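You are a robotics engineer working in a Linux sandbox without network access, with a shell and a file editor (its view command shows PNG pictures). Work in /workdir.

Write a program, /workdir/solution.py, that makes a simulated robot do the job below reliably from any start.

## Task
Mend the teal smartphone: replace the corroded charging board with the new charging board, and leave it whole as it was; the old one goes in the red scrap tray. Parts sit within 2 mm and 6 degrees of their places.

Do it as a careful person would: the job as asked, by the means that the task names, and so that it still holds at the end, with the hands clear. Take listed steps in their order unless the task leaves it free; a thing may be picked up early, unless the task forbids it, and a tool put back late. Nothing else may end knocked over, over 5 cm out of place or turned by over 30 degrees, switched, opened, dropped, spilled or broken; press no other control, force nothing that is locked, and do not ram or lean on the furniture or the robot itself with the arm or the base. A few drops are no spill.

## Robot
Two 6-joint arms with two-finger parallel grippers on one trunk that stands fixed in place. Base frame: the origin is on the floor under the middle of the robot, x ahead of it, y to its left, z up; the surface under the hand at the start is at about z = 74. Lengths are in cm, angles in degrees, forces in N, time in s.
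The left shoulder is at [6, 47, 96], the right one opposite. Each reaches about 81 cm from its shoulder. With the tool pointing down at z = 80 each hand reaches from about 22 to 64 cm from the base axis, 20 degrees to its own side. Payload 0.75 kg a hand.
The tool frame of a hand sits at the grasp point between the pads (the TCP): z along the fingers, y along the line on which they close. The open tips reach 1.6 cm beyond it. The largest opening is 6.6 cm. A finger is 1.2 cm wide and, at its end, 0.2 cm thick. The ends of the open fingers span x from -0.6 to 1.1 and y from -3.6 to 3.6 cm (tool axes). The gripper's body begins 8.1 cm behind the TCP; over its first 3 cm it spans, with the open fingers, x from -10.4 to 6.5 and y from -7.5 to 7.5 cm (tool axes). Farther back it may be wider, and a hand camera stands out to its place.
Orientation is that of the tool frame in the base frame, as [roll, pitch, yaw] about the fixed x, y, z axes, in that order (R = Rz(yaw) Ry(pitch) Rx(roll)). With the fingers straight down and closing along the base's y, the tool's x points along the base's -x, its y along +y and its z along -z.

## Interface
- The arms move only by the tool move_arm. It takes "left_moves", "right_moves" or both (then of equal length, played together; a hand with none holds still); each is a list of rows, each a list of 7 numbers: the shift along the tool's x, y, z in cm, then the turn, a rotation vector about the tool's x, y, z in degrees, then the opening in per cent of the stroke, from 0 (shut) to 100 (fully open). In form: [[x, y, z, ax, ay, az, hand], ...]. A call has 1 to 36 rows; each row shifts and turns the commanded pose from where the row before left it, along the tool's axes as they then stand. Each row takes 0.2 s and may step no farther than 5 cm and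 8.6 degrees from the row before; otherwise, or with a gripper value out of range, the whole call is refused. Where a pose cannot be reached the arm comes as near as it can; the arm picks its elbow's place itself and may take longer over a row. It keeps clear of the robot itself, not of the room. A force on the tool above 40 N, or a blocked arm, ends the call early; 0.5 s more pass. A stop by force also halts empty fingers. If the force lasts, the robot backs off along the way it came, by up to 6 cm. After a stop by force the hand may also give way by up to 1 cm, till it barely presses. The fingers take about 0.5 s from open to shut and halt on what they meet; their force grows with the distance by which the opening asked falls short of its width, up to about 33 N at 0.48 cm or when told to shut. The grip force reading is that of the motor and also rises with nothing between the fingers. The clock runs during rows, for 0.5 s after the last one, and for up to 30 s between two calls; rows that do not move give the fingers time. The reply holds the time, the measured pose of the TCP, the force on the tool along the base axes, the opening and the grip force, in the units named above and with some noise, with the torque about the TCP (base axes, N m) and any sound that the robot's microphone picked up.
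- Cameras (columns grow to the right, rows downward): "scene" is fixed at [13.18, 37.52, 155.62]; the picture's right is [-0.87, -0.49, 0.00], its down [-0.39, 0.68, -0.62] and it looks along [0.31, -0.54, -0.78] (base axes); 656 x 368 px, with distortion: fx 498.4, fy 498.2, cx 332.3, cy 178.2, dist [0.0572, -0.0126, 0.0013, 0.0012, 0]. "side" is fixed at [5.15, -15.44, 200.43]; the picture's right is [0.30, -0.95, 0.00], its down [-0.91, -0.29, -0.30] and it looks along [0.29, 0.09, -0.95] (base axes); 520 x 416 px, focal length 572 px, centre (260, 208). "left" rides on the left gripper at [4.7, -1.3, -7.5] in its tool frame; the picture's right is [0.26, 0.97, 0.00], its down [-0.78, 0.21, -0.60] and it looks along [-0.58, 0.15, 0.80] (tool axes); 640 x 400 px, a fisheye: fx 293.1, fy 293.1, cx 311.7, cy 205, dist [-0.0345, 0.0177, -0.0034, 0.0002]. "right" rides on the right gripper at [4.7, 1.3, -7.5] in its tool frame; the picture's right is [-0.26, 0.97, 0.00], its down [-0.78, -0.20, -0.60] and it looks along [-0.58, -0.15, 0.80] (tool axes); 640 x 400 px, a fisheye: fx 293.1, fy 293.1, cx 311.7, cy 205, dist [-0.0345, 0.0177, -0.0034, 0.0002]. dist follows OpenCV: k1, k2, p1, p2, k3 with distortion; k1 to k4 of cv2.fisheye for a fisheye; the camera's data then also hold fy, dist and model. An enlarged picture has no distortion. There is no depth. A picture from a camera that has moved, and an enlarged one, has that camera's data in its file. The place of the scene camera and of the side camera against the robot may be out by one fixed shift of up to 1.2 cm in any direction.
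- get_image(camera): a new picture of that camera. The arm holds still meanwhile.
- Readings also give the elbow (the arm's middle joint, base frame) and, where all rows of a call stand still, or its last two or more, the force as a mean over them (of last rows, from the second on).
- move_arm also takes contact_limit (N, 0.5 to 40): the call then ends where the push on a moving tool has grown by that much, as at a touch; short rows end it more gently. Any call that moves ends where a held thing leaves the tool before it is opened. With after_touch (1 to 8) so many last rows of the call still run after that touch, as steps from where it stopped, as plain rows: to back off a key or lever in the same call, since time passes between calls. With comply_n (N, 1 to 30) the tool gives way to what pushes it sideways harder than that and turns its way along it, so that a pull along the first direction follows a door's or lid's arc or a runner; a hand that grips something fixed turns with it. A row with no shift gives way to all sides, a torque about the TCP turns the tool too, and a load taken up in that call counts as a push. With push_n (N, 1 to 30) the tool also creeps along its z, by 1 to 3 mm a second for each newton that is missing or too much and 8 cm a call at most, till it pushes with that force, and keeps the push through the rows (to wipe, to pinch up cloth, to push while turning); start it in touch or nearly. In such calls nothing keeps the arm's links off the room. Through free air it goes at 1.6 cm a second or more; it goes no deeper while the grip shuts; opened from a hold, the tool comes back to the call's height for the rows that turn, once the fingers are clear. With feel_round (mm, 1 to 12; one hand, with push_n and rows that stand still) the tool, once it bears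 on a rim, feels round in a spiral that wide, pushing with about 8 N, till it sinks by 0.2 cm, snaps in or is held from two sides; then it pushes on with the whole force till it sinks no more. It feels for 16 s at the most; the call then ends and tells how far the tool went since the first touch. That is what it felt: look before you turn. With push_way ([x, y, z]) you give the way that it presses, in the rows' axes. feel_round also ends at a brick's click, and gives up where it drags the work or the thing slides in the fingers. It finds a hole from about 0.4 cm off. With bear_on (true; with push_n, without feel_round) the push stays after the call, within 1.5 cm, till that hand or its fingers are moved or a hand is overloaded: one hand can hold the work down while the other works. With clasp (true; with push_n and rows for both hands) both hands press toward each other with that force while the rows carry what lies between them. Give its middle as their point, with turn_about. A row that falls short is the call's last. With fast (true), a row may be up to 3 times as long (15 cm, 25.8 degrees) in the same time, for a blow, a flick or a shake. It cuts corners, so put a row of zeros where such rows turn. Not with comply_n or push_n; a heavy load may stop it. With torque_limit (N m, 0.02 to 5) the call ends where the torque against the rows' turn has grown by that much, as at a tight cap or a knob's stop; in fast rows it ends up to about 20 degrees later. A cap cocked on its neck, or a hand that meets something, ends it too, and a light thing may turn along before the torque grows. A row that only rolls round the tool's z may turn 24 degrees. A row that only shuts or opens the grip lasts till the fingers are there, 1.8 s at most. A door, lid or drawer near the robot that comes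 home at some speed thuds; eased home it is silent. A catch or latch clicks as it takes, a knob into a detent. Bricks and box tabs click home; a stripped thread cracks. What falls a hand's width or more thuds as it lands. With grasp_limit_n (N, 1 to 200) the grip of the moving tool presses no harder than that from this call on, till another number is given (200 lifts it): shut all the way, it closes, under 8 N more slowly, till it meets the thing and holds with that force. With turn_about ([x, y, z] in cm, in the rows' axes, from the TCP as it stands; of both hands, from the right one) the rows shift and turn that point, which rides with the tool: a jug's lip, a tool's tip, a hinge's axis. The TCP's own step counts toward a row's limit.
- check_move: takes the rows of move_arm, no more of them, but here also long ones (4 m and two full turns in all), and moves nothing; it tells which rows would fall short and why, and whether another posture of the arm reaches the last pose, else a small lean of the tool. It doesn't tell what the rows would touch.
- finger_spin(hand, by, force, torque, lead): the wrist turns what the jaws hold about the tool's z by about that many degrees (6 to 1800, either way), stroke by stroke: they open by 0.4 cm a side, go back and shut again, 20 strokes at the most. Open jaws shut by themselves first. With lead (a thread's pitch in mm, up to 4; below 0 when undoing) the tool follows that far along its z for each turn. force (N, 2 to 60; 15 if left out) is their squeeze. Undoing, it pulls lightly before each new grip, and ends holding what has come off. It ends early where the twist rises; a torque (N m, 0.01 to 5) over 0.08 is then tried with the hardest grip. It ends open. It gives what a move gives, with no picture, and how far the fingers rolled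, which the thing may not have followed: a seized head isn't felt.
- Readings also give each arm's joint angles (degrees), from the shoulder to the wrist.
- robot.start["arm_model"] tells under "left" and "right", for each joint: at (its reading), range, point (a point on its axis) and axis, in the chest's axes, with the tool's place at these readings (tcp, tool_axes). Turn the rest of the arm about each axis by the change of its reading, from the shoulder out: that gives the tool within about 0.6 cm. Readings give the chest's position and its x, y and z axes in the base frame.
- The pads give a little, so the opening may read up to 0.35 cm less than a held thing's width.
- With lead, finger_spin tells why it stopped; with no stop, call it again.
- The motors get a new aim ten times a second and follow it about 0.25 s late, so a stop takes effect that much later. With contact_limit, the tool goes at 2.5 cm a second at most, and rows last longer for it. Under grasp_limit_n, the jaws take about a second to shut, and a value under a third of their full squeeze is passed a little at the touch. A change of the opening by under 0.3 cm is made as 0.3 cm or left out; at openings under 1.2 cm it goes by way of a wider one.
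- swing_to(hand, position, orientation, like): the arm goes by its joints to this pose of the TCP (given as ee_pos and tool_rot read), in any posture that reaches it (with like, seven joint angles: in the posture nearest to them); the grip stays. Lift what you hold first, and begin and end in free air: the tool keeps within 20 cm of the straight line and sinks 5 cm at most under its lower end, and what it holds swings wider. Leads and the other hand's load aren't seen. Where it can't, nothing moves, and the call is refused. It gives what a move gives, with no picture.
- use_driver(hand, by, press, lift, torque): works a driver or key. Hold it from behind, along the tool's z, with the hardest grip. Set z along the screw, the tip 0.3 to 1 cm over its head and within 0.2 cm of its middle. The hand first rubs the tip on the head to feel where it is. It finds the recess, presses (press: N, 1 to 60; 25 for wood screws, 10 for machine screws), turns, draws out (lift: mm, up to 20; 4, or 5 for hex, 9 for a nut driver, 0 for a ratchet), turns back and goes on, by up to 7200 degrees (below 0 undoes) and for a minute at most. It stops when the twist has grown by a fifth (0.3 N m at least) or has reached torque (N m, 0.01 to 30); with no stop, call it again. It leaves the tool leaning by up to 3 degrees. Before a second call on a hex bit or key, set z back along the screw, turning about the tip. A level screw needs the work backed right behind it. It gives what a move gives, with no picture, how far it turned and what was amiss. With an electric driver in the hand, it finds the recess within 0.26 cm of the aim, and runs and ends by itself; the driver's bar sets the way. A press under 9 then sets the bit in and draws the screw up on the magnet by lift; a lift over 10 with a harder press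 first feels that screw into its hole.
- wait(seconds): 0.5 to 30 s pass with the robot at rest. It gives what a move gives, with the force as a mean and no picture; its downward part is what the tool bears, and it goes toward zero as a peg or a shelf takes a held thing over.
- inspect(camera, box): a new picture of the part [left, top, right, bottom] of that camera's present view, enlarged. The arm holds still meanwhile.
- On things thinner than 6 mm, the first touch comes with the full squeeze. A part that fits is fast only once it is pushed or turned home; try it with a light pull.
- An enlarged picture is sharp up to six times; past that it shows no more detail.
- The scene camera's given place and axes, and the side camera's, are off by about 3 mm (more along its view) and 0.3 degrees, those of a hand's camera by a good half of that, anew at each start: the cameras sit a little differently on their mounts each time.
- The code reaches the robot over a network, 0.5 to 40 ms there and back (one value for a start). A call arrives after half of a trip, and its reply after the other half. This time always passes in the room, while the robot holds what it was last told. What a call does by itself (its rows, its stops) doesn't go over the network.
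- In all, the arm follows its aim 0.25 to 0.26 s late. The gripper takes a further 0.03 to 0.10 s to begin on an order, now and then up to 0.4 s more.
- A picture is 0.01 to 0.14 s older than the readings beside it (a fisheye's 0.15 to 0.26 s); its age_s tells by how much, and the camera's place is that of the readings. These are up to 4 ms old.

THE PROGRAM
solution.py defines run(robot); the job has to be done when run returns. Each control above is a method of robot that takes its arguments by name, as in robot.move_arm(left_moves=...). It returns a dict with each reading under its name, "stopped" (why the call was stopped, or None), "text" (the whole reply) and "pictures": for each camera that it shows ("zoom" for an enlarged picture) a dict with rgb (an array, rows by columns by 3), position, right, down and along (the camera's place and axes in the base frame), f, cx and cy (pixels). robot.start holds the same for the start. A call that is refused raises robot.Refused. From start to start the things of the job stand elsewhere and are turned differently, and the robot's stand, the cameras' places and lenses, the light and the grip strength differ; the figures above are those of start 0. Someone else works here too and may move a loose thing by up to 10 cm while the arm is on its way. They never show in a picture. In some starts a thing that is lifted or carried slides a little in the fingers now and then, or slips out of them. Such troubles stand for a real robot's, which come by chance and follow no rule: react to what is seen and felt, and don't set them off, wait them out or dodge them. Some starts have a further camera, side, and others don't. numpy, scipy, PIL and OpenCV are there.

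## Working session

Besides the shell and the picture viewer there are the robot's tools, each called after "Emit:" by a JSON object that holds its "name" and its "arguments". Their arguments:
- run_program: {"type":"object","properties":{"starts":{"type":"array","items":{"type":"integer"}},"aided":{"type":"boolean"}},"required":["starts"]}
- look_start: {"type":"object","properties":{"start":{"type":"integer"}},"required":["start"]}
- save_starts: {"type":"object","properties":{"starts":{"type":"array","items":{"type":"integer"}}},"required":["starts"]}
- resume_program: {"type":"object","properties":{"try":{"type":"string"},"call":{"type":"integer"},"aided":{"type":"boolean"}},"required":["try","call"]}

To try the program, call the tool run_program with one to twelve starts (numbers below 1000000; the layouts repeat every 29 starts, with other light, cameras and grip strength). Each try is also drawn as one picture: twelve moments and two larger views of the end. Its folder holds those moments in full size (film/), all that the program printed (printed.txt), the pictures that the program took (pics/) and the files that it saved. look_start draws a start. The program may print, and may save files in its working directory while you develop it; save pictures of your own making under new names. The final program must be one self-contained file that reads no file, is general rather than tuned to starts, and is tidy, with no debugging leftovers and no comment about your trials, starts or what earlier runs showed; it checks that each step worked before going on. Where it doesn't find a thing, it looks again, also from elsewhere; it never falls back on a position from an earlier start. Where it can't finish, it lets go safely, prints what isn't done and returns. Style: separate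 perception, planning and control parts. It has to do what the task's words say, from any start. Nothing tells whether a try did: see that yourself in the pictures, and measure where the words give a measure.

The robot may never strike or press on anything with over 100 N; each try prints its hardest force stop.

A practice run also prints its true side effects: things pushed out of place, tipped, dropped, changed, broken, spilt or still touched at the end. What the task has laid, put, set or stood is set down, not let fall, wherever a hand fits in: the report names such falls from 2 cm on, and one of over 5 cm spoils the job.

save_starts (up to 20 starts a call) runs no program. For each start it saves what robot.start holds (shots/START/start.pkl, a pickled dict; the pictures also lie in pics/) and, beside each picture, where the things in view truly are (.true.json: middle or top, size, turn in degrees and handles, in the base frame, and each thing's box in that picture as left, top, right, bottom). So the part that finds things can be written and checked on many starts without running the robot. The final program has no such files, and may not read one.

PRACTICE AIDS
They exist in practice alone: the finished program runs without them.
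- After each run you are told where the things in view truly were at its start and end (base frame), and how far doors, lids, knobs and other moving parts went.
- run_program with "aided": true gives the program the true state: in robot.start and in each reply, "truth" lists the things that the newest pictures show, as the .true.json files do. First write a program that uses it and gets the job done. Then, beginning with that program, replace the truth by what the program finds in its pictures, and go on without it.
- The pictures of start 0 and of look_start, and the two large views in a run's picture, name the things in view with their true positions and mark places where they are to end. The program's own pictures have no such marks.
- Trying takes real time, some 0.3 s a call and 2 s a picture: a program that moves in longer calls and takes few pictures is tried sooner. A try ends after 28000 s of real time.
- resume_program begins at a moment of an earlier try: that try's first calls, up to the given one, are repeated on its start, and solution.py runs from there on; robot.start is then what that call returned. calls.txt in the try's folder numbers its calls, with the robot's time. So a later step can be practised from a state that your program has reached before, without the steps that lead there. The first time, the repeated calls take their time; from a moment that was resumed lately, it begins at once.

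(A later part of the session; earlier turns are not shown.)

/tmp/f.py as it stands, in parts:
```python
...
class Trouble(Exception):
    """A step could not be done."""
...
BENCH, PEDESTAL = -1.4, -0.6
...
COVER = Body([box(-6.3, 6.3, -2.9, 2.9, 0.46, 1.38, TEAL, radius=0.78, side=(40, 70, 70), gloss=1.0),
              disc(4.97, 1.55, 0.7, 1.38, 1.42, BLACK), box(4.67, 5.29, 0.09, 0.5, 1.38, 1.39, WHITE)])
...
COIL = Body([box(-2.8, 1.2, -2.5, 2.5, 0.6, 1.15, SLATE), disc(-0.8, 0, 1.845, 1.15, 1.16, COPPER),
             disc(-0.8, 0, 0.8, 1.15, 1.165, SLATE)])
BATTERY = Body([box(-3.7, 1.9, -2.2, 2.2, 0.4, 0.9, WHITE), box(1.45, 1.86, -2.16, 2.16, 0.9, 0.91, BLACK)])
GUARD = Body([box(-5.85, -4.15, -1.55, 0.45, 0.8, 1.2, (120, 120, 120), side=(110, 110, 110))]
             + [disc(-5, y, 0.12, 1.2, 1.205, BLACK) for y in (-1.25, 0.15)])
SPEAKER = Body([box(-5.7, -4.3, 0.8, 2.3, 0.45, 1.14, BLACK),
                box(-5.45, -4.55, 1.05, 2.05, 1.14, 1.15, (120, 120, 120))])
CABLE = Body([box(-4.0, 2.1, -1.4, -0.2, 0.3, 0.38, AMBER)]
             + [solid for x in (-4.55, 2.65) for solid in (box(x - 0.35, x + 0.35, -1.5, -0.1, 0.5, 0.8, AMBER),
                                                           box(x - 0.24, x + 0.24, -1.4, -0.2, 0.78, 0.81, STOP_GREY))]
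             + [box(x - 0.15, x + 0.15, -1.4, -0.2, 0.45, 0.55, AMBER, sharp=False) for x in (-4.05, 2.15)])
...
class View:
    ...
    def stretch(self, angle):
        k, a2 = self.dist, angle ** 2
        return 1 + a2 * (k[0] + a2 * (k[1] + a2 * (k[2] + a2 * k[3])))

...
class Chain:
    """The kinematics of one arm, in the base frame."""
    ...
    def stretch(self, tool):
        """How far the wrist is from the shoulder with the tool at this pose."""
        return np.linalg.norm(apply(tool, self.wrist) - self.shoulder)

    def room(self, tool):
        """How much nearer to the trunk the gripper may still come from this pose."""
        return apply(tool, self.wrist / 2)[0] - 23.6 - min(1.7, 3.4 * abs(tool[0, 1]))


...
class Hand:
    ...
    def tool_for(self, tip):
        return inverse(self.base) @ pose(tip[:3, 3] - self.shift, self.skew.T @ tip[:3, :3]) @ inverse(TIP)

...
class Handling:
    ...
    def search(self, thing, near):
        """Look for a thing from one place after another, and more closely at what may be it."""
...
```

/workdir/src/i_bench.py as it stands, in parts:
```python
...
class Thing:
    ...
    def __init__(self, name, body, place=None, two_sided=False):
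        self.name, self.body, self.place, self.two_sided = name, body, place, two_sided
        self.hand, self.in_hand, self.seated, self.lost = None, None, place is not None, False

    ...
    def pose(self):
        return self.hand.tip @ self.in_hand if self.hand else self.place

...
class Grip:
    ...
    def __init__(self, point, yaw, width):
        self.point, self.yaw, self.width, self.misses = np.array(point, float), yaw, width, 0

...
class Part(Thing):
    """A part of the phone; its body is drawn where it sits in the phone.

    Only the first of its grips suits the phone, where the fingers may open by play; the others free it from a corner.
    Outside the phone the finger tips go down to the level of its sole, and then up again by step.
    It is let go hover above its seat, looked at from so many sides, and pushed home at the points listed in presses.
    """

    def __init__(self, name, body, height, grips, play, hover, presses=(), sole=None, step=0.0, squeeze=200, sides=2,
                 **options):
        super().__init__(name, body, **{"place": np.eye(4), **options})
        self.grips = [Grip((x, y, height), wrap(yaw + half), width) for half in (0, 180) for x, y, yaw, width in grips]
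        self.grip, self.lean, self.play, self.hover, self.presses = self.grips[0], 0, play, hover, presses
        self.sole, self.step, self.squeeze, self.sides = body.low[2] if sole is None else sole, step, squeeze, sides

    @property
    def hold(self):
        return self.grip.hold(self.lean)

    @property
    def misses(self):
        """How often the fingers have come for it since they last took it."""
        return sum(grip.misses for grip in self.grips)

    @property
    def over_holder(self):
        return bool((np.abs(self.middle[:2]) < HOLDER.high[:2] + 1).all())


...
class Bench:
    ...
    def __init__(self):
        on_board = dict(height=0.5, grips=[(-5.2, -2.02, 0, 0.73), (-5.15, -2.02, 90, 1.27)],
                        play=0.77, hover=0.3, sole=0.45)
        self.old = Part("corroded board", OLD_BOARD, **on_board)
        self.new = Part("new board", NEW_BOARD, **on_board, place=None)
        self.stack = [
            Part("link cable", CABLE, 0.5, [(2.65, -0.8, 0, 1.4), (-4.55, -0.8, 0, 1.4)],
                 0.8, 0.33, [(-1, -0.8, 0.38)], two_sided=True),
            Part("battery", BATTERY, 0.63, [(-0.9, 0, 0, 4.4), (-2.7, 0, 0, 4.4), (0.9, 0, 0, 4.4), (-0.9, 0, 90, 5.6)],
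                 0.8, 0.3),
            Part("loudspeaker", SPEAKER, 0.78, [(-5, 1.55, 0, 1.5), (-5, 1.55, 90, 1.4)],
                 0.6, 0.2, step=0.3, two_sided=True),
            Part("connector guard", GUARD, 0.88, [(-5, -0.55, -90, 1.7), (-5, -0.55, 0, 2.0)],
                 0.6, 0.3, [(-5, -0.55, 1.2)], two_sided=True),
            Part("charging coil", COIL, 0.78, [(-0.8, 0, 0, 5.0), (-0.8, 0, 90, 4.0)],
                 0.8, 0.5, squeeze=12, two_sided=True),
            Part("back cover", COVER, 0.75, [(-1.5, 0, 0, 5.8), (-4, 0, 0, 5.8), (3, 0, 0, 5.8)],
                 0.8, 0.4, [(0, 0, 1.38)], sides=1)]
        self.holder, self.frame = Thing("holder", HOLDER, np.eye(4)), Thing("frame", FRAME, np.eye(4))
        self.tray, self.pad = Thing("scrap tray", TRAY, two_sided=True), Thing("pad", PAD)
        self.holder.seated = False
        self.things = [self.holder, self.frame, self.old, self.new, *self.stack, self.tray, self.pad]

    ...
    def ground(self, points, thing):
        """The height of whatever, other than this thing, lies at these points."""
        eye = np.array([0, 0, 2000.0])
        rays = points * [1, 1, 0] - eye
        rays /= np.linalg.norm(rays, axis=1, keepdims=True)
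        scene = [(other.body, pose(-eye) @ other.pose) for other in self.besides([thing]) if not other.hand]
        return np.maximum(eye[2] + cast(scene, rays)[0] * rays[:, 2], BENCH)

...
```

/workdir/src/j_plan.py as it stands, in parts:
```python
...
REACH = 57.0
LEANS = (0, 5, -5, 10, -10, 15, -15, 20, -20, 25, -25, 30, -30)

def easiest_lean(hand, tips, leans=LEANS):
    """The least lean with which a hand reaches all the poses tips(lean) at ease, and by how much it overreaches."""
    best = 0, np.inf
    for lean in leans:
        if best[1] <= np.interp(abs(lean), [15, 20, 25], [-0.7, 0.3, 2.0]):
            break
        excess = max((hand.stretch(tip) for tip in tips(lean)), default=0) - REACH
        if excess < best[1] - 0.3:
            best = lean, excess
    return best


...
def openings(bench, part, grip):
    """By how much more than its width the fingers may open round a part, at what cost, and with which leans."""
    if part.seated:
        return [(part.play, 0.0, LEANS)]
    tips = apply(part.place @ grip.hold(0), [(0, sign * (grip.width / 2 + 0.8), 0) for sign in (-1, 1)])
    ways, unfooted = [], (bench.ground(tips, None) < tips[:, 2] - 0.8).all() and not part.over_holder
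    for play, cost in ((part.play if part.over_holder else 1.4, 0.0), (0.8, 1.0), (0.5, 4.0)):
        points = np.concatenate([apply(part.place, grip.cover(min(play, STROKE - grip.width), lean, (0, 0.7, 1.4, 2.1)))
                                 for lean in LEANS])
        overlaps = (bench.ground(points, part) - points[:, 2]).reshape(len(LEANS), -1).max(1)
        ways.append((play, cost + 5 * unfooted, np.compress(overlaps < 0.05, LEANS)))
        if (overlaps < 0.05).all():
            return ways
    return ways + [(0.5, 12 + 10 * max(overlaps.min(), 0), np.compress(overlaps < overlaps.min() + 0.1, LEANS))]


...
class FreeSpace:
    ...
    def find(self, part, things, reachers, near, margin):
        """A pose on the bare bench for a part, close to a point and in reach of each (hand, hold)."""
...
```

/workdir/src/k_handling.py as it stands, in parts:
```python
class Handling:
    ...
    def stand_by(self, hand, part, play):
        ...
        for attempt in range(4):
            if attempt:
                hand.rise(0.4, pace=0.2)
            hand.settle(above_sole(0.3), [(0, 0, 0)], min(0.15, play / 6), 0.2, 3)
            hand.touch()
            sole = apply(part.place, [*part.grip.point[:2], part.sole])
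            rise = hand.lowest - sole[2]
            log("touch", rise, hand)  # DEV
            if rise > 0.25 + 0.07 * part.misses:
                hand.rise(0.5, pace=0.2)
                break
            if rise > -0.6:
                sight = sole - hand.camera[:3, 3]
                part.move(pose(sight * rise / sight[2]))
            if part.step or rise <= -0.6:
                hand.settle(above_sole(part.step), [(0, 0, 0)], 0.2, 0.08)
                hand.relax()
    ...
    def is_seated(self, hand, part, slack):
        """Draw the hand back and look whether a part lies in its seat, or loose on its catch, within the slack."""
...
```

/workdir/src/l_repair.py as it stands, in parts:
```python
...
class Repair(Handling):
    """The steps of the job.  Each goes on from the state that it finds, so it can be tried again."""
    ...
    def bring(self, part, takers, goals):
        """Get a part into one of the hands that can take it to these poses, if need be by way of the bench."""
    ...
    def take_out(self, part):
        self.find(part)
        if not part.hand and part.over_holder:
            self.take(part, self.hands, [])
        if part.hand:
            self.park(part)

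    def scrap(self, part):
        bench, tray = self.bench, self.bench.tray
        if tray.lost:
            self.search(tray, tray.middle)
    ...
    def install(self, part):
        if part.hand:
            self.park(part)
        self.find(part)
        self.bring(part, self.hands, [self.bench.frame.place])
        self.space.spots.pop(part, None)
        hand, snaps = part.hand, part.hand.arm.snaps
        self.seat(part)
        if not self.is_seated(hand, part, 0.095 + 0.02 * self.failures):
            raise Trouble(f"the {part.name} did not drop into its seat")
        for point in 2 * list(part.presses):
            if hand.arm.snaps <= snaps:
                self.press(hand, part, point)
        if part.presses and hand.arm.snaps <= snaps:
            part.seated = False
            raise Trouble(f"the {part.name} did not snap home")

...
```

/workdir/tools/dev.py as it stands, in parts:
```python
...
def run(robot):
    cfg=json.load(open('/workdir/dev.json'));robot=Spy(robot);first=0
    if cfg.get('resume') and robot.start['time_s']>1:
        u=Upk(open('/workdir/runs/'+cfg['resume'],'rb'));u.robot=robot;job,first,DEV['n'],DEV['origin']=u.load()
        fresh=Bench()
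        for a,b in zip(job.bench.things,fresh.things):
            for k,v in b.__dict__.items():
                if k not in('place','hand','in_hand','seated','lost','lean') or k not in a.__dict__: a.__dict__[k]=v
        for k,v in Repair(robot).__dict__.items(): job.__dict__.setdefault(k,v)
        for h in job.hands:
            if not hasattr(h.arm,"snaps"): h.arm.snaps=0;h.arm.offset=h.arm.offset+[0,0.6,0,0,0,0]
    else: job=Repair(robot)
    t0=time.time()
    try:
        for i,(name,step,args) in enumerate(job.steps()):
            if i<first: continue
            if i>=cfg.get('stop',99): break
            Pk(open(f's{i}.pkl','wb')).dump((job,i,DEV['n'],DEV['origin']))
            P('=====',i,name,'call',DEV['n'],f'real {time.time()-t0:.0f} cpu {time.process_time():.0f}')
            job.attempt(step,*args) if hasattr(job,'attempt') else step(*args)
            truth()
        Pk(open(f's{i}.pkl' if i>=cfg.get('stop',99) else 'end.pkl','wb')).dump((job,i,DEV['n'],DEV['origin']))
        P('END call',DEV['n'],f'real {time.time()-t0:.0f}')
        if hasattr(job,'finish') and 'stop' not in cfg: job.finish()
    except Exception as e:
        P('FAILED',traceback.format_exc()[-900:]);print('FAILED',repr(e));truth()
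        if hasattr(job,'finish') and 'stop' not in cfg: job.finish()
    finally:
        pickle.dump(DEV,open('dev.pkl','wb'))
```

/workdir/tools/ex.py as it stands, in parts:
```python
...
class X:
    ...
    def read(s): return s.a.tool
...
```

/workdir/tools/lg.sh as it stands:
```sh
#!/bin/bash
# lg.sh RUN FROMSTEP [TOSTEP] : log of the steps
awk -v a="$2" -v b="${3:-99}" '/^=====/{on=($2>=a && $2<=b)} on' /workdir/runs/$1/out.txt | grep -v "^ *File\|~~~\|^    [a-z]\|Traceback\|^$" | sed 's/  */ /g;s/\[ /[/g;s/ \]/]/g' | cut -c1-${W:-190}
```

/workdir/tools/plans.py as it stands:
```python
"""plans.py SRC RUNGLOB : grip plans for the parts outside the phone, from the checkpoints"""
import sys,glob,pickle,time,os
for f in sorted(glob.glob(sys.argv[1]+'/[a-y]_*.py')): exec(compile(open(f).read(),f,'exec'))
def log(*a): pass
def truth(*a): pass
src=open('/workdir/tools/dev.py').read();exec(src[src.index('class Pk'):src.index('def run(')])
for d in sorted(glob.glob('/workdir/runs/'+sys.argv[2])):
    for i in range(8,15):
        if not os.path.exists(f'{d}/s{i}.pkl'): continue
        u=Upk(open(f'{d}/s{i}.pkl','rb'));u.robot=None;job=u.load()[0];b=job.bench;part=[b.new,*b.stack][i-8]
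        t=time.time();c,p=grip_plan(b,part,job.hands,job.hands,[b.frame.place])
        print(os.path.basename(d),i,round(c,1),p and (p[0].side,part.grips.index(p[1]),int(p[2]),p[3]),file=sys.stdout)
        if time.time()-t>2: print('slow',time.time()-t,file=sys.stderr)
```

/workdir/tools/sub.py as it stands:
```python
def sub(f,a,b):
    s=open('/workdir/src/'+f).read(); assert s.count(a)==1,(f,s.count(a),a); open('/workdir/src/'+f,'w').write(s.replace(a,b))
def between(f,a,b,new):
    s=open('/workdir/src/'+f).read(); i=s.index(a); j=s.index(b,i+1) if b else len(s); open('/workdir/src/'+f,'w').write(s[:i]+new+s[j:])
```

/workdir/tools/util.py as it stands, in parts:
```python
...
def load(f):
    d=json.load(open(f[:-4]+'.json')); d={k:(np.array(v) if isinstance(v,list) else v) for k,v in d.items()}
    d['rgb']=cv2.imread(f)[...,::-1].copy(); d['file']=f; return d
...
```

```bash
cd /workdir; W=150 tools/lg.sh 042_start2019 13 13 | grep -v "resembles\|fit#" ; W=150 tools/lg.sh 042_start2019 14 14 | grep -v "resembles\|fit#" | tail -16; grep -h "check charging coil" -A2 runs/039*/out.txt runs/04[12]*/out.txt | grep -v "^--" | tr '\n' ' ' | sed 's/  */ /g;s/[0-9]* check charging coil/\n/g' | cut -c1-110; awk '/^=====/{s=$2} s==13 && / side /{print $1}' runs/042_start2019/out.txt | tr '\n' ' '
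```

```text
===== 13 fit the charging coil call 517 real 1017 cpu 51
526 pick charging coil 0.78 [-0.01 -0.07 -0.86] | l tip [-11.67 17.49 -0.12] F [-4. 5. 5.] gap 6.42 off [0.8 -0.2]
529 touch -0.03 | l tip [-11.84 17.75 -1.19] F [-7. 9. 17.] gap 6.43 off [1.7 0.1]
532 eased 0.02 [0.16 0.16 0.17] | l tip [-11.86 17.74 -1.17] F [1. -2. -5.] gap 6.42 off [-0.7 0.1]
533 grip 15 0 1.4 [0.11 0.13 0.14] | l tip [-11.81 17.7 -1.14] F [4. -6. -1.] gap 4.96 off [-0.7 0.1]
534 lift 0.45 [0.02 -0.03 0.48]
535 lift 1.0 [0.01 -0.03 1.08]
539 seat charging coil [0.11 0. 0.12 -0.39 0.75 0.03] ~ [-0.17 0.29 1.77]
542 seat charging coil [0.11 -0. 0.12 -0.28 0.73 0.15] ~ [0.04 -0.03 0.88]
547 seat charging coil [0.11 -0.01 0.12 -0.25 0.8 0.3] ~ [-0.02 0. 0.54] ~ [-0. -0.01 0.63]
554 side 180.0 1 [-0. 0.06 0.01] -0.22 0.53
557 side -90.0 2 [-0.01 0.07 0.01] -0.18 0.23
557 check charging coil True 0.0 ~ [-0.01 0.06 0.02]
 T coil -0.8,0.1,0.8 y0 t0 z0.6
730 seat back cover [-0.12 -0.01 0.01 0.62 0.27 0.68] ~ [-0.08 0.32 2.76]
734 seat back cover [-0.12 -0.01 0.01 0.63 0.24 0.64] ~ [0.15 0.07 0.91]
737 seat back cover [-0.12 -0.01 0.01 0.65 0.25 0.61] ~ [-0.02 0.03 0.35] ~ [0.01 -0.01 0.24]
744 side 180.0 1 [0.07 0.01 0.14] -0.44 1.3
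744 check back cover True 0.0 ~ [0.07 0.01 0.14]
 T coil -0.8,0.2,1 y-1 t4 z0.5
751 press 15 [-0.04 0.14 0.14] | l tip [0.26 0.14 1.65] F [5. -8. 8.] gap 0.0 off [1.5 -0.]
752 bear 1.5 | l tip [0.26 0.12 1.58] F [12. -19. 18.] gap 0.0 off [2.3 0.4]
753 bear 2.1 | l tip [0.27 0.14 1.58] F [6. -11. 19.] gap 0.0 off [3. 0.6]
754 bear 2.7 | l tip [0.27 0.14 1.58] F [-14. 18. 20.] gap 0.0 off [3.4 1.2]
755 bear 3.3 | l tip [0.28 0.14 1.57] F [7. -11. 28.] gap 0.0 off [4. 1.4]
756 !! ['heard: snap', 'stopped in row 3 (left hand): the force on the tool passed its limit at 40 N (the readings are from after the stop); the comma
756 bear 3.9 | l tip [0.27 0.12 1.53] F [7. -10. 0.] gap 0.0 off [0. -0.]
756 pressed [-0.03 0.12 0.02]
 T cover 0,0,0.9 y0 t0 z0.5 | coil -0.8,0,0.8 y0 t0 z0.6
END call 757 real 1394
62 spot
 2985 0 1309 66 set charging coil 0.08 | r tip [-11.99 -11.3 -1. ] F [-6. -6. 12.] gap 4.96 off [1.4 0.3] 72 r
 True 0.0 ~ [0.02 0.01 0.04] T coil -0.8,0,0.8 y0 t0 z0.6 ===== 14 fit the back cover call 616 real 932 cpu 51
 3087 0 1609 65 set charging coil -0.23 | r tip [-12.02 -11.17 -1.24] F [-6. -8. 13.] gap 4.96 off [1.5 0.1] 7
 True 0.0 ~ [ 0. -0.04 0. ] T coil -0.8,0,0.8 y0 t0 z0.6 ===== 14 fit the back cover call 604 real 938 cpu 57 
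 3195 0 871 72 set charging coil -0.26 | r tip [-11.93 -11.32 -1.23] F [ -9. -10. 13.] gap 4.98 off [1.5 0.2] 
 True 0.0 ~ [-0.02 0.06 0.06] T coil -0.8,0,0.8 y-1 t0 z0.6 ===== 14 fit the back cover call 578 real 921 cpu 
 3058 0 3556 76 set charging coil 0.11 | l tip [-11.53 17.57 -0.94] F [-4. 8. 11.] gap 4.97 off [1.5 0.3] 82 r
 True 0.0 ~ [0.04 0.1 0.03] T coil -0.8,0.1,0.8 y0 t0 z0.6 ===== 14 fit the back cover call 517 real 849 cpu 6
 3173 0 33 103 set charging coil 0.64 | r tip [-18.16 8.2 -0.51] F [-1. -4. 12.] gap 4.95 off [ 1.9 -0.2] 104 
 3195 0 277 112 set charging coil 0.6 | r tip [-11.63 -14.84 -0.55] F [ -8. -10. 17.] gap 4.97 off [ 2.1 -0.2]
 True 0.0 ~ [ 0. 0.07 -0.03] T coil -0.8,0.1,0.8 y0 t0 z0.6 ===== 14 fit the back cover call 602 real 926 cpu 
 3148 0 0 82 set charging coil 0.05 | r tip [-11.92 7.95 -1.08] F [-2. -2. 8.] gap 4.95 off [1.2 0.2] 88 resem
 True 0.0 ~ [-0.03 0.01 -0.01] T coil -0.8,0,0.8 y0 t0 z0.6 ===== 14 fit the back cover call 540 real 802 cpu 
 2921 0 440 66 set charging coil 0.07 | r tip [-12. -11.43 -0.96] F [-2. -4. 10.] gap 4.97 off [1.4 0.2] 72 re
 True 0.0 ~ [ 0.05 -0.01 0.04] T coil -0.8,0,0.8 y0 t0 z0.6 ===== 14 fit the back cover call 586 real 914 cpu 
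 3193 0 1722 86 set charging coil -0.01 | r tip [-12.4 -8.1 -1.11] F [-10. -8. 13.] gap 4.94 off [1.5 0.4] 92 
 True 0.0 ~ [-0.01 -0.03 -0.01] T coil -0.8,0,0.8 y0 t0 z0.6 ===== 14 fit the back cover call 552 real 871 cpu
 2123 0 0 77 set charging coil -0.06 | r tip [-14.85 8.45 -1.21] F [ -9. -19. 10.] gap 4.98 off [1. 0.7] 83 re
 True 0.0 ~ [-0.02 0.05 0.03] T coil -0.8,0,0.8 y0 t0 z0.6 ===== 14 fit the back cover call 589 real 898 cpu 6
 2996 0 3391 68 set charging coil -0.14 | l tip [-11.63 17.55 -1.17] F [-3. 2. 17.] gap 4.99 off [1.7 0.2] 74 
 True 0.0 ~ [-0.03 0.01 0.06] T coil -0.8,0,0.8 y0 t0 z0.6 ===== 14 fit the back cover call 568 real 930 cpu 6
 3045 0 1506 79 set charging coil -0.04 | r tip [-11.91 -11.5 -1.09] F [-2. -1. 10.] gap 4.97 off [1.4 0.3] 85
 True 0.0 ~ [ 0.01 -0.01 0.04] T coil -0.8,0,0.8 y0 t0 z0.5 ===== 14 fit the back cover call 560 real 910 cpu 
 2043 0 0 77 set charging coil 0.03 | r tip [-13.99 8.08 -1.36] F [ 4. 7. 13.] gap 4.97 off [1.3 0.4] 83 resem
 True 0.0 ~ [-0.03 0.06 0.04] T coil -0.8,0.1,0.8 y0 t0 z0.6 ===== 14 fit the back cover call 567 real 888 cpu
 3128 0 1373 76 set charging coil -0.24 | r tip [-11.33 -23.76 -1.33] F [-4. -2. 15.] gap 4.98 off [1.7 0. ] 8
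 True 0.0 ~ [ 0.06 -0.05 0. ] T coil -0.8,-0.1,0.8 y0 t0 z0.6 ===== 14 fit the back cover call 591 real 1272 c
 3195 0 475 71 set charging coil 0.05 | l tip [-15.19 -9.27 -1.07] F [-2. 3. 12.] gap 4.97 off [0.8 0.4] 77 re
 True 0.0 ~ [ 0.06 0.05 -0.01] T coil -0.8,0.1,0.8 y0 t0 z0.6 ===== 14 fit the back cover call 589 real 1191 c
 2924 0 3578 91 set charging coil -0.22 | l tip [-11.56 17.57 -1.12] F [-4. 6. 14.] gap 4.99 off [1.6 0.3] 97 
 True 4.81 ~ [-0.06 0.06 0.2 ] T coil -0.8,0.1,1 y0 t4 z0.5 622 TROUBLE the charging coil did not drop into it
 True 0.0 ~ [-0.03 -0.07 0.06] T coil -0.8,-0.1,0.8 y0 t0 z0.6 ===== 14 fit the back cover call 658 real 1312 
 3120 0 791 76 set charging coil 0.06 | r tip [-12.36 -7.98 -1.14] F [-8. -7. 12.] gap 4.96 off [1.6 0. ] 82 r
 True 0.0 ~ [ 0.01 -0. -0.03] T coil -0.8,0,0.8 y0 t0 z0.6 ===== 14 fit the back cover call 562 real 1139 cpu 
 True 0.0 ~ [ 0.02 -0.03 -0. ] T coil -0.8,0,0.8 y0 t0 z0.6 ===== 14 fit the back cover call 506 real 1081 cpu
 3195 0 0 64 set charging coil 0.04 | r tip [-16.89 -11.23 -1.06] F [-2. -1. 12.] gap 4.96 off [1.4 0.2] 70 re
 2625 0 17 72 set charging coil 0.02 | l tip [-13.74 -7.83 -1.03] F [-9. 18. 11.] gap 4.96 off [0.7 0.8] 78 re
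 1932 0 0 71 set charging coil 0.12 | r tip [-13.9 8.8 -1.02] F [ -9. -20. 11.] gap 4.96 off [1.4 0.3] 77 rese
 True 0.0 ~ [ 0.04 0.02 -0.02] T coil -0.8,0,0.8 y0 t0 z0.6 ===== 14 fit the back cover call 566 real 1188 cpu
 3181 0 0 66 set charging coil 0.05 | r tip [-12.14 7.86 -1.15] F [-4. -4. 10.] gap 4.95 off [1.2 0.1] 72 rese
 True 0.0 ~ [-0. 0.01 -0. ] T coil -0.8,0,0.8 y0 t0 z0.6 | guard -5,-0.5,1 y1 t0 z0.8 ===== 14 fit the back co
 2874 0 206 68 set charging coil 0.05 | r tip [-12.04 -11.84 -1.1 ] F [-7. -9. 11.] gap 4.98 off [1.4 0.3] 74 
 True 0.0 ~ [0.02 0.12 0.06] T coil -0.8,0.1,0.8 y0 t0 z0.6 ===== 14 fit the back cover call 646 real 1289 cpu
 3012 0 0 78 set charging coil -0.15 | r tip [-16.79 -10.76 -1.27] F [ -6. -11. 15.] gap 4.97 off [1.7 0.1] 84
 True 0.0 ~ [ 0.05 -0.04 0. ] T coil -0.8,0,0.8 y0 t0 z0.6 ===== 14 fit the back cover call 720 real 1390 cpu 
 3012 0 1509 75 set charging coil -0.02 | r tip [-12. -11.68 -1.06] F [-7. -8. 10.] gap 4.97 off [ 1.7 -0.3] 8
 True 0.0 ~ [ 0.03 -0.01 0.02] T coil -0.8,0,0.8 y0 t0 z0.6 ===== 14 fit the back cover call 603 real 1253 cpu
 2804 0 257 70 set charging coil -0.14 | r tip [-11.74 -23.81 -1.39] F [-2. -4. 19.] gap 4.96 off [1.8 0.2] 76
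 True 0.0 ~ [-0. -0.01 0.01] T coil -0.8,0,0.8 y0 t0 z0.6 ===== 14 fit the back cover call 617 real 1200 cpu 7
 3195 0 0 68 set charging coil -0.02 | r tip [-16.91 -11.16 -1.11] F [-2. -2. 15.] gap 4.97 off [1.6 0.2] 74 r
 True 0.0 ~ [0.05 0.04 0.03] T coil -0.8,0,0.8 y0 t0 z0.6 ===== 14 fit the back cover call 577 real 1122 cpu 5
 2619 0 39 90 set charging coil 0.07 | l tip [-13.82 -7.88 -0.84] F [-9. 19. 12.] gap 4.93 off [1.3 0. ] 96 re
 True 0.0 ~ [0.04 0.06 0.03] T coil -0.8,0.1,0.8 y0 t0 z0.6 ===== 14 fit the back cover call 568 real 1152 cpu
 2738 0 0 71 set charging coil 0.11 | l tip [ 7.01 10.69 -1.06] F [-15. 14. 12.] gap 4.96 off [ 1.4 -0.1] 77 r
 True 0.0 ~ [-0.05 -0.04 0.05] T coil -0.8,0,0.8 y0 t0 z0.6 ===== 14 fit the back cover call 522 real 1040 cpu
 3195 0 634 69 set charging coil 0.39 | l tip [-14.64 -9.54 -1.02] F [-2. 4. 11.] gap 4.94 off [1. 0.2] 75 res
 True 0.0 ~ [ 0.02 -0.02 0.02] T coil -0.8,0,0.8 y0 t0 z0.6 ===== 14 fit the back cover call 665 real 1411 cpu
 3189 0 0 73 set charging coil 0.04 | r tip [-18.68 -8.98 -1.15] F [-1. -2. 12.] gap 4.96 off [1.4 0.3] 79 res
 True 0.0 ~ [ 0.02 -0.05 -0.03] T coil -0.8,-0.1,0.8 y0 t0 z0.6 ===== 14 fit the back cover call 529 real 1037
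 3195 0 763 66 set charging coil 0.03 | r tip [-11.77 -11.11 -0.94] F [-2. -2. 13.] gap 4.92 off [ 1.5 -0.1] 7
 True 0.0 ~ [-0. -0.02 0.06] T coil -0.8,0,0.8 y0 t0 z0.6 ===== 14 fit the back cover call 620 real 1186 cpu 6
 2786 0 3653 71 set charging coil -0.07 | l tip [-11.83 17.56 -1.09] F [-5. 9. 14.] gap 4.97 off [1.7 0.2] 77 
 True 0.0 ~ [-0.01 0. 0.03] T coil -0.8,0,0.8 y0 t0 z0.6 ===== 14 fit the back cover call 492 real 1027 cpu 62
 3041 0 3320 74 set charging coil 0.08 | l tip [-11.73 17.6 -1.06] F [-5. 7. 13.] gap 4.98 off [1.4 0.2] 80 re
 True 0.0 ~ [-0.01 0.06 0.02] T coil -0.8,0.1,0.8 y0 t0 z0.6 ===== 14 fit the back cover call 557 real 1094 cp
 3157 0 0 77 set charging coil 0.02 | r tip [-18.48 -8.03 -1.24] F [-2. -2. 14.] gap 4.98 off [1.6 0.2] 83 res
 True 0.0 ~ [ 0.03 -0.03 -0.03] T coil -0.8,0,0.8 y0 t0 z0.6 ===== 14 fit the back cover call 611 real 1193 cp
 3084 0 0 71 set charging coil 0.0 | r tip [-12.22 7.94 -1.16] F [-10. -13. 11.] gap 4.97 off [1.1 0.1] 77 res
 True 0.0 ~ [ 0. 0.04 -0.01] T coil -0.8,0,0.8 y0 t0 z0.6 ===== 14 fit the back cover call 608 real 1155 cpu 7
 2594 0 0 67 set charging coil -0.04 | r tip [-17.56 7.18 -1.16] F [ -7. -17. 10.] gap 4.97 off [1.5 0.3] 73 r
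 True 0.0 ~ [-0.03 0.02 0.05] T coil -0.8,0,0.8 y0 t0 z0.6 ===== 14 fit the back cover call 617 real 1184 cpu 
554 557 
```

```bash
cd /workdir; cat runs/039*/out.txt runs/04[12]*/out.txt | awk '/ pick /{n=$3" "$4} / touch /{print n, $3}' | python3 -c "
import sys,collections,numpy as np
d=collections.defaultdict(list)
for l in sys.stdin:
    w=l.split();d[w[0]+(' '+w[1] if w[1].isalpha() else '')].append(float(w[-1]))
for k,v in d.items(): print(k,len(v),np.percentile(v,[0,10,50,90,100]).round(2))
"; grep -n "^549\|^558" runs/042_start2014/calls.txt | cut -c1-260; python3 - <<'E'
import pickle
D=pickle.load(open('/workdir/runs/042_start2014/dev.pkl','rb'));print(D.keys());c=D['calls'][548];print(str(c)[:1500])
E
W=150 tools/lg.sh 042_start2014 14 14 | grep -v "resembles\|fit#" | head -24
```

```text
corroded board 17 [-0.05 -0.03  0.    0.02  0.03]
new board 46 [-0.87 -0.06 -0.02  0.02  2.02]
link cable 49 [-0.34 -0.21  0.02  0.28  0.79]
battery 37 [-0.05 -0.01  0.05  0.11  0.14]
loudspeaker 36 [-0.05  0.12  0.18  0.24  0.3 ]
connector guard 34 [-0.08 -0.05  0.01  0.08  0.12]
charging coil 36 [-0.08 -0.04 -0.01  0.03  0.05]
back cover 37 [-0.12 -0.04  0.07  0.12  0.16]
549:549 619.9 s move_arm
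558:558 635.0 s move_arm
dict_keys(['n', 'pic', 'fits', 'calls', 'truth', 'origin', 'moves'])
('move_arm', {'right_moves': [[-0.33, -0.45, 1.64, 0.83, -0.57, -0.16, 100.0], [0.0, 0.01, 0.47, -0.31, 0.22, -0.1, 100.0], [0.0, 0.0, 0.0, 0.0, 0.0, 0.0, 100.0]]}, {'stopped': None, 'text': "time_s: 619.9\nleft_ee_pos: [35.68, 37.73, 96.36]\nleft_tool_rot: [-179.2, 0.2, -179.8]\nleft_force: [5.8, -1.5, -2.2]\nleft_ft_torque: [0.0, -0.12, 0.07]\nleft_finger_gap: 6.57\nleft_grip_force: 0.0\nleft_joint angles: [16.9, -6.2, 0.0, 115.9, 0.8, 69.9, 16.8]\nleft_elbow: [8.6, 46.2, 126.49]\nright_ee_pos: [24.35, -10.39, 76.35]\nright_tool_rot: [178.9, -5.0, 114.8]\nright_force: [1.7, 2.5, 6.2]\nright_ft_torque: [-0.37, 0.17, 0.04]\nright_finger_gap: 6.59\nright_grip_force: 0.1\nright_joint angles: [61.7, 29.9, 0.0, 109.6, 5.7, 36.8, 122.5]\nright_elbow: [15.48, -29.3, 118.99]\nright hand out of reach, approached as far as the arm can: row 2 (row 2: the arm would meet the robot's body; short by 0.4 cm and 0.0 degrees)\nright joints allow a turn about the tool's z of: [0.0, 0.0]\nchest position: [0.01, 0.01, 95.99]\nchest axes: [[1.0, 0.0, 0.0], [0.0, 1.0, 0.0], [0.0, 0.0, 1.0]]", 'time_s': 619.9, 'left_ee_pos': [35.68, 37.73, 96.36], 'left_tool_rot': [-179.2, 0.2, -179.8], 'left_force': [5.8, -1.5, -2.2], 'left_ft_torque': [0.0, -0.12, 0.07], 'left_finger_gap': 6.57, 'left_grip_force': 0.0, 'left_joint angles': [16.9, -6.2, 0.0, 115.9, 0.8, 69.9, 16.8], 'left_elbow': [8.6, 46.2, 126.49], 'right_ee_pos': [24.35, -10.39, 76.35], 'right_tool_rot': [178.9, -5.0, 114.8], 'right_force': [1.
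===== 14 fit the back cover call 522 real 1040 cpu 58
525 TROUBLE the back cover is not where it was
532 search back cover [-15. -4. 7.] yaw 180.0 0.82 [-20.45 -7.65 -0.92] 0.67 [-20.68 -7.75 -1.85] yaw -66.8
 T cover -20.8,-8.1,-0.9 y-66 t0 z-1.4
537 calibrate 0.93 [-0.19 -0.14 -0.26]
548 pick back cover 1.07 [-0.12 -0.05 -1.] | r tip [-19.63 -10.93 -0.14] F [6. 9. -4.] gap 6.59 off [-1. 0.5]
549 TROUBLE the right arm stopped short of a pose out of its reach
557 pick back cover 1.07 [0.04 -0.03 -1.11] | r tip [-19.45 -11.05 0.08] F [-4. -6. 6.] gap 6.59 off [0.8 -0.2]
558 TROUBLE the right arm stopped short of a pose out of its reach
568 pick back cover 1.07 [-0.04 0.01 -1.06] | r tip [-19.54 -10.91 0.03] F [1. -2. -4.] gap 6.59 off [-0.5 -0.4]
569 TROUBLE the right arm stopped short of a pose out of its reach
577 pick back cover 1.07 [0.1 -0.07 -1.11] | r tip [-19.39 -11.21 0.04] F [-6. -7. 3.] gap 6.59 off [0.3 -0.3]
580 touch 0.11 | r tip [-19.52 -11.33 -1.26] F [-8. -10. 12.] gap 6.57 off [1.6 0.1]
583 eased 0.06 [0.2 0.11 0.15] | r tip [-19.48 -11.36 -1.21] F [-2. -3. -5.] gap 6.59 off [-0.6 0.2]
584 grip 25 5 1.4 [0.13 -0.04 0.1] | r tip [-19.38 -11.24 -1.15] F [1. 1. -1.] gap 5.71 off [-0.6 0.2]
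585 lift 0.45 [-0.02 -0.01 0.48]
586 lift 1.0 [0.03 0.09 1.02]
590 spot check back cover 6212 0 653
595 set back cover -0.14 | r tip [-14.71 -10.59 -1.13] F [1. -2. 18.] gap 5.71 off [1.8 0.4]
601 lies back cover [-14.63 -7.5 -0.79] -91.02 0.84
611 pick back cover 1.07 [0.08 0.02 -1.03] | l tip [-14.49 -5.4 0.1] F [5. -12. -1.] gap 6.57 off [-0.7 0.6]
613 touch -0.09 | l tip [-14.46 -5.29 -1.32] F [-1. 3. 12.] gap 6.57 off [0.9 0.3]
616 eased 0.01 [0.18 0.06 0.29] | l tip [-14.48 -5.28 -1.32] F [10. -19. -6.] gap 6.57 off [-1.4 0.1]
617 grip 15 0 1.4 [0.2 0.04 0.29] | l tip [-14.5 -5.26 -1.32] F [7. -12. 1.] gap 5.71 off [-1.4 -0.]
```

```bash
cd /workdir; cat src/f_kin.py; grep -h "out of reach\|out of its reach" runs/03[2-9]*/out.txt runs/04*/out.txt | grep TROUBLE | wc -l; python3 - <<'E'
import pickle,glob,re
for d in sorted(glob.glob('/workdir/runs/0[34]*/dev.pkl')):
    D=pickle.load(open(d,'rb'))
    for i,c in enumerate(D['calls']):
        t=c[2].get('text','') if isinstance(c[2],dict) else ''
        m=re.search(r'(left|right) hand out of reach.*',t)
        if m: s=m.group(1);print(d.split('/')[3],i+1,s,c[2][s+'_ee_pos'],c[2][s+'_tool_rot'],m.group(0)[55:150])
E
```

```text
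# ----------------------------------------------------------------------------- control

class Chain:
    """The kinematics of one arm, in the base frame."""

    LIVE = [0, 1, 3, 4, 5, 6]

    def __init__(self, start, side):
        model = start["arm_model"][side]
        chest = np.array(start["chest position"]).round(1)
        self.zero = np.array(model["at"])[self.LIVE]
        self.range = np.array(model["range"])[self.LIVE]
        self.points = np.array(model["point"])[self.LIVE] + chest
        self.axes = np.array(model["axis"])[self.LIVE]
        self.axes /= np.linalg.norm(self.axes, axis=1, keepdims=True)
        self.tool = pose(model["tcp"] + chest, Rotation.from_matrix(np.transpose(model["tool_axes"])).as_matrix())
        self.shoulder, self.wrist = self.points[1], apply(inverse(self.tool), self.points[4])

    def forward(self, joints):
        """The tool's pose and its Jacobian, per degree."""
        carried, axes, points = np.eye(4), [], []
        for axis, point, rotation in zip(self.axes, self.points, turn(self.axes * (joints - self.zero)[:, None])):
            axes.append(carried[:3, :3] @ axis)
            points.append(apply(carried, point))
            carried = carried @ pose(point - rotation @ point, rotation)
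        tool = carried @ self.tool
        return tool, np.c_[np.radians(np.cross(axes, tool[:3, 3] - np.array(points))), axes].T

    def solve(self, tool, joints):
        for _ in range(80):
            now, jacobian = self.forward(joints)
            step = np.linalg.solve(jacobian.T @ jacobian + 1e-5 * np.eye(6), jacobian.T @ miss(tool, now))
            joints = joints + step * min(1.0, 15 / (np.abs(step).max() + 1e-12))
            if np.abs(step).max() < 1e-4:
                break
        return joints

    def posture(self, tool):
        """The joint angles for a tool pose, found from the posture at the start."""
        heading = tool[:3, 3] - self.shoulder, self.tool[:3, 3] - self.shoulder
        guess = self.zero.copy()
        guess[0] += wrap(np.degrees(np.arctan2(*heading[0][1::-1]) - np.arctan2(*heading[1][1::-1]))) * self.axes[0, 2]
        guess[5] += yaw_of(tool @ inverse(self.forward(guess)[0])) * np.sign(self.axes[5, 2])
        joints = self.solve(tool, guess)
        joints[5] = self.range[5].mean() + wrap(joints[5] - self.range[5].mean())
        return joints

    def stretch(self, tool):
        """How far the wrist is from the shoulder with the tool at this pose."""
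        return np.linalg.norm(apply(tool, self.wrist) - self.shoulder)

    def room(self, tool):
        """How much nearer to the trunk the gripper may still come from this pose."""
        return apply(tool, self.wrist / 2)[0] - 23.6 - min(1.7, 3.4 * abs(tool[0, 1]))


def miss(goal, now):
    """The shift and the turn, along the outer axes, that lead from one pose to another."""
    return np.r_[goal[:3, 3] - now[:3, 3], turn_of(goal[:3, :3] @ now[:3, :3].T)]


3
042_start2014 549 right [24.35, -10.39, 76.35] [178.9, -5.0, 114.8] an: row 2 (row 2: the arm would meet the robot's body; short by 0.4 cm and 0.0 degrees)
042_start2014 558 right [24.15, -10.16, 76.49] [-178.0, 19.9, -65.3] an: row 2 (row 2: the arm would meet the robot's body; short by 0.4 cm and 0.0 degrees)
042_start2014 569 right [24.39, -10.59, 76.53] [177.9, -14.6, 114.5] an: row 1 (row 1: the arm would meet the robot's body; short by 0.4 cm and 0.0 degrees)
```

```bash
cd /workdir; cat > /tmp/t3.py <<'E'
import sys;sys.argv=['x']
exec(open('/workdir/tools/dv.py').read())
st=pickle.load(open('/workdir/shots/0/start.pkl','rb'));ch={s:Chain(st,s) for s in('left','right')}
out=[]
for d in sorted(glob.glob('/workdir/runs/0[34]*/dev.pkl')):
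    D=pickle.load(open(d,'rb'));best=(9,)
    for i,c in enumerate(D['calls']):
        if c[0]!='move_arm' or not isinstance(c[2],dict): continue
        for s in ch:
            if s+'_moves' in c[1]:
                r=c[2];t=pose(r[s+'_ee_pos'],Rotation.from_euler('xyz',r[s+'_tool_rot'],degrees=True).as_matrix());m=ch[s].room(t)
                if 'out of reach' in r['text']: print('OUT',round(m,2),r[s+'_ee_pos'],r[s+'_tool_rot'])
                elif m<best[0] and t[2,3]<78: best=(round(m,2),d.split('/')[3],i+1,s,r[s+'_ee_pos'],r[s+'_tool_rot'])
    out.append(best)
for b in sorted(out)[:10]: print(*b)
E
python3 /tmp/t3.py
```

```text
OUT -0.76 [24.35, -10.39, 76.35] [178.9, -5.0, 114.8]
OUT -0.05 [24.15, -10.16, 76.49] [-178.0, 19.9, -65.3]
OUT -0.2 [24.39, -10.59, 76.53] [177.9, -14.6, 114.5]
-0.77 042_start2014 546 right [24.26, -10.43, 76.75] [179.5, -4.8, 114.5]
-0.23 032_start133 221 left [25.51, 15.08, 76.95] [-177.6, 22.0, -90.3]
0.02 038_start162 301 left [25.74, 15.1, 75.88] [-177.7, 22.2, -90.2]
0.04 042_start2001 642 right [25.35, -18.12, 76.03] [178.1, 8.8, 176.8]
0.1 042_start2018 197 left [25.89, 15.37, 75.96] [-177.3, 22.0, -90.2]
0.18 041_start2003 358 left [26.03, -15.23, 77.36] [179.2, 22.5, 96.3]
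0.45 039_start169 398 left [19.58, 17.73, 75.87] [-177.9, -26.7, 179.4]
0.69 031_start2 168 left [25.73, 15.31, 77.29] [-179.5, 17.1, -83.1]
0.81 035_start134 62 left [26.02, 2.09, 76.78] [178.9, 9.3, 80.2]
0.97 037_start147 185 left [25.89, 15.47, 76.01] [179.8, 17.8, -83.4]
```

```bash
cd /workdir; cat > /tmp/e4.py <<'E'
exec(open('/workdir/tools/sub.py').read())
between('i_bench.py','''        self.stack = [
''','''        self.holder, self.frame =''','''        cable = Part("link cable", CABLE, 0.5, [(2.65, -0.8, 0, 1.4), (-4.55, -0.8, 0, 1.4)],
                     0.8, 0.33, [(-1, -0.8, 0.38)], bed=self.new, two_sided=True)
        battery = Part("battery", BATTERY, 0.63, [(x, 0, 0, 4.4) for x in (-0.9, -2.7, 0.9)] + [(-0.9, 0, 90, 5.6)],
                       0.8, 0.3)
        speaker = Part("loudspeaker", SPEAKER, 0.78, [(-5, 1.55, 0, 1.5), (-5, 1.55, 90, 1.4)],
                       0.6, 0.2, step=0.3, two_sided=True)
        guard = Part("connector guard", GUARD, 0.88, [(-5, -0.55, -90, 1.7), (-5, -0.55, 0, 2.0)],
                     0.6, 0.3, [(-5, -0.55, 1.2)], bed=speaker, two_sided=True)
        coil = Part("charging coil", COIL, 0.78, [(-0.8, 0, 0, 5.0), (-0.8, 0, 90, 4.0)],
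                    0.8, 0.5, squeeze=12, bed=battery, two_sided=True)
        cover = Part("back cover", COVER, 0.75, [(x, 0, 0, 5.8) for x in (-1.5, -4, 3)],
                     0.8, 0.4, [(0, 0, 1.38)], sides=1, bed=coil)
        self.stack = [cable, battery, speaker, guard, coil, cover]
''')
sub('i_bench.py','''    It is let go hover above its seat, looked at from so many sides, and pushed home at the points listed in presses.
''','''    It is let go hover above its seat, looked at from so many sides, and pushed home at the points listed in presses.
    Its bed is the loose part that keeps it from going home if that has shifted.
''')
sub('i_bench.py','''                 **options):
        super().__init__(name, body, **{"place": np.eye(4), **options})
''','''                 bed=None, **options):
        super().__init__(name, body, **{"place": np.eye(4), **options})
        self.bed, self.refusals = bed, 0
''')
sub('l_repair.py','''        self.find(part)
        self.bring(part, self.hands, [self.bench.frame.place])
''','''        self.find(part)
        if part.bed and part.refusals > 1:
            self.take_out(part)
            part.refusals = 0
            self.is_seated(self.active, part.bed, 0.12)
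        if part.bed and not part.bed.seated:
            self.install(part.bed)
        self.bring(part, self.hands, [self.bench.frame.place])
''')
sub('l_repair.py','''0.02 * self.failures):
''','''0.02 * min(self.failures, 4)):
            part.refusals += 1
''')
sub('l_repair.py','''            part.seated = False
            raise Trouble(f"the {part.name} did not snap''','''            part.seated, part.refusals = False, 2
            raise Trouble(f"the {part.name} did not snap''')
sub('k_handling.py','rise > 0.25 + 0.07','rise > 0.38 + 0.05')
sub('j_plan.py','''def easiest_lean(''','''def overreach(hand, tip):
    """By how much a pose lies beyond a hand's easy reach, or too near to the trunk."""
    return max(hand.stretch(tip) - REACH, 1.5 * (0.6 - hand.arm.chain.room(hand.tool_for(tip))))


def easiest_lean(''')
sub('j_plan.py','''max((hand.stretch(tip) for tip in tips(lean)), default=0) - REACH''','''max((overreach(hand, tip) for tip in tips(lean)), default=-REACH)''')
sub('j_plan.py','''        overlaps = (bench.ground(points, part) - points[:, 2]).reshape(len(LEANS), -1).max(1)
''','''        ground = bench.ground(points, part)
        overlaps = ((ground - points[:, 2]) * (ground > BENCH)).reshape(len(LEANS), -1).max(1)
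''')
sub('j_plan.py','12 + 10 * max(overlaps.min(), 0)','12 + 10 * overlaps.min()')
s=open('/workdir/tools/dev.py').read()
s=s.replace("""        for k,v in Repair(robot).__dict__""","""        for a in job.bench.things:
            if getattr(a,'bed',None) in fresh.things: a.bed=job.bench.things[fresh.things.index(a.bed)]
        for k,v in Repair(robot).__dict__""")
open('/workdir/tools/dev.py','w').write(s)
E
python3 /tmp/e4.py; python3 tools/plans.py src '0[34][19]_start[12]??*' > /tmp/p2.txt; diff /tmp/p1.txt /tmp/p2.txt; tools/mk.sh; echo '{"resume":"042_start2019/s14.pkl"}' > dev.json; grep "=====" runs/042_start2019/out.txt | tail -1
```

```text
26c26
< 039_start163 12 0.5 ('left', 0, 10, 1.4)
---
> 039_start163 12 0.2 ('left', 0, 5, 1.4)
===== 14 fit the back cover call 557 real 1094 cpu 55
```

Emit:
{"name": "resume_program", "arguments": {"try": "042_start2019", "call": 557, "aided": true}}

```text
start 2019: the program ran to its end; ended at 684 s after 53 calls; force stops 0; side effects: none; picture: runs/043_start2019/film.png
truly, at the start (base frame, cm): new charging board middle [38.0, 13.0, 75.3], turned -90.0 degrees; smartphone frame middle [43.8, 0.5, 76.0], turned -90.0 degrees; teal back cover middle [43.8, 0.5, 76.3], turned -90.0 degrees; scrap top [49.7, 12.4, 74.4], turned -112.0 degrees; display module middle [40.5, -26.2, 75.3], turned -90.0 degrees; round loudspeaker middle [51.0, -26.2, 75.4], turned -90.0 degrees; earpiece capsule middle [40.5, -32.3, 75.3], turned -90.0 degrees; red scrap tray middle [49.7, 12.4, 75.1], turned -112.0 degrees; white torch lamp middle [40.5, -37.0, 75.4], turned -90.0 degrees; grey chassis middle [53.0, -34.0, 75.7], turned -90.0 degrees; smartphone leaflet middle [72.1, -3.2, 87.3], turned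 -84.0 degrees; rubber keypad middle [40.5, -43.0, 75.4], turned -90.0 degrees
truly, at the end (base frame, cm): new charging board middle [38.8, 0.5, 75.9], turned -90.0 degrees; smartphone frame middle [43.8, 0.5, 76.0], turned -90.0 degrees; teal back cover middle [43.8, 0.5, 76.3], turned -90.0 degrees; corroded charging board middle [49.8, 12.2, 74.6], turned -119.0 degrees; scrap top [49.8, 12.3, 74.4], turned -112.0 degrees; white torch lamp middle [40.5, -37.0, 75.4], turned -90.0 degrees; rubber keypad middle [40.5, -43.0, 75.4], turned -90.0 degrees; earpiece capsule middle [40.5, -32.3, 75.3], turned -90.0 degrees; display module middle [40.5, -26.2, 75.3], turned -90.0 degrees; grey chassis middle [53.0, -34.0, 75.7], turned -90.0 degrees; front housing middle [53.0, -43.0, 75.6], turned -90.0 degrees; round loudspeaker middle [51.0, -26.2, 75.4], turned -90.0 degrees; red scrap tray middle [49.8, 12.3, 75.1], turned -112.0 degrees; green main board middle [53.0, -63.0, 75.3], turned -90.0 degrees; keypad phone leaflet middle [74.4, -53.0, 87.3], turned -90.0 degrees; yellow battery middle [40.5, -77.2, 75.4], turned -90.0 degrees
```

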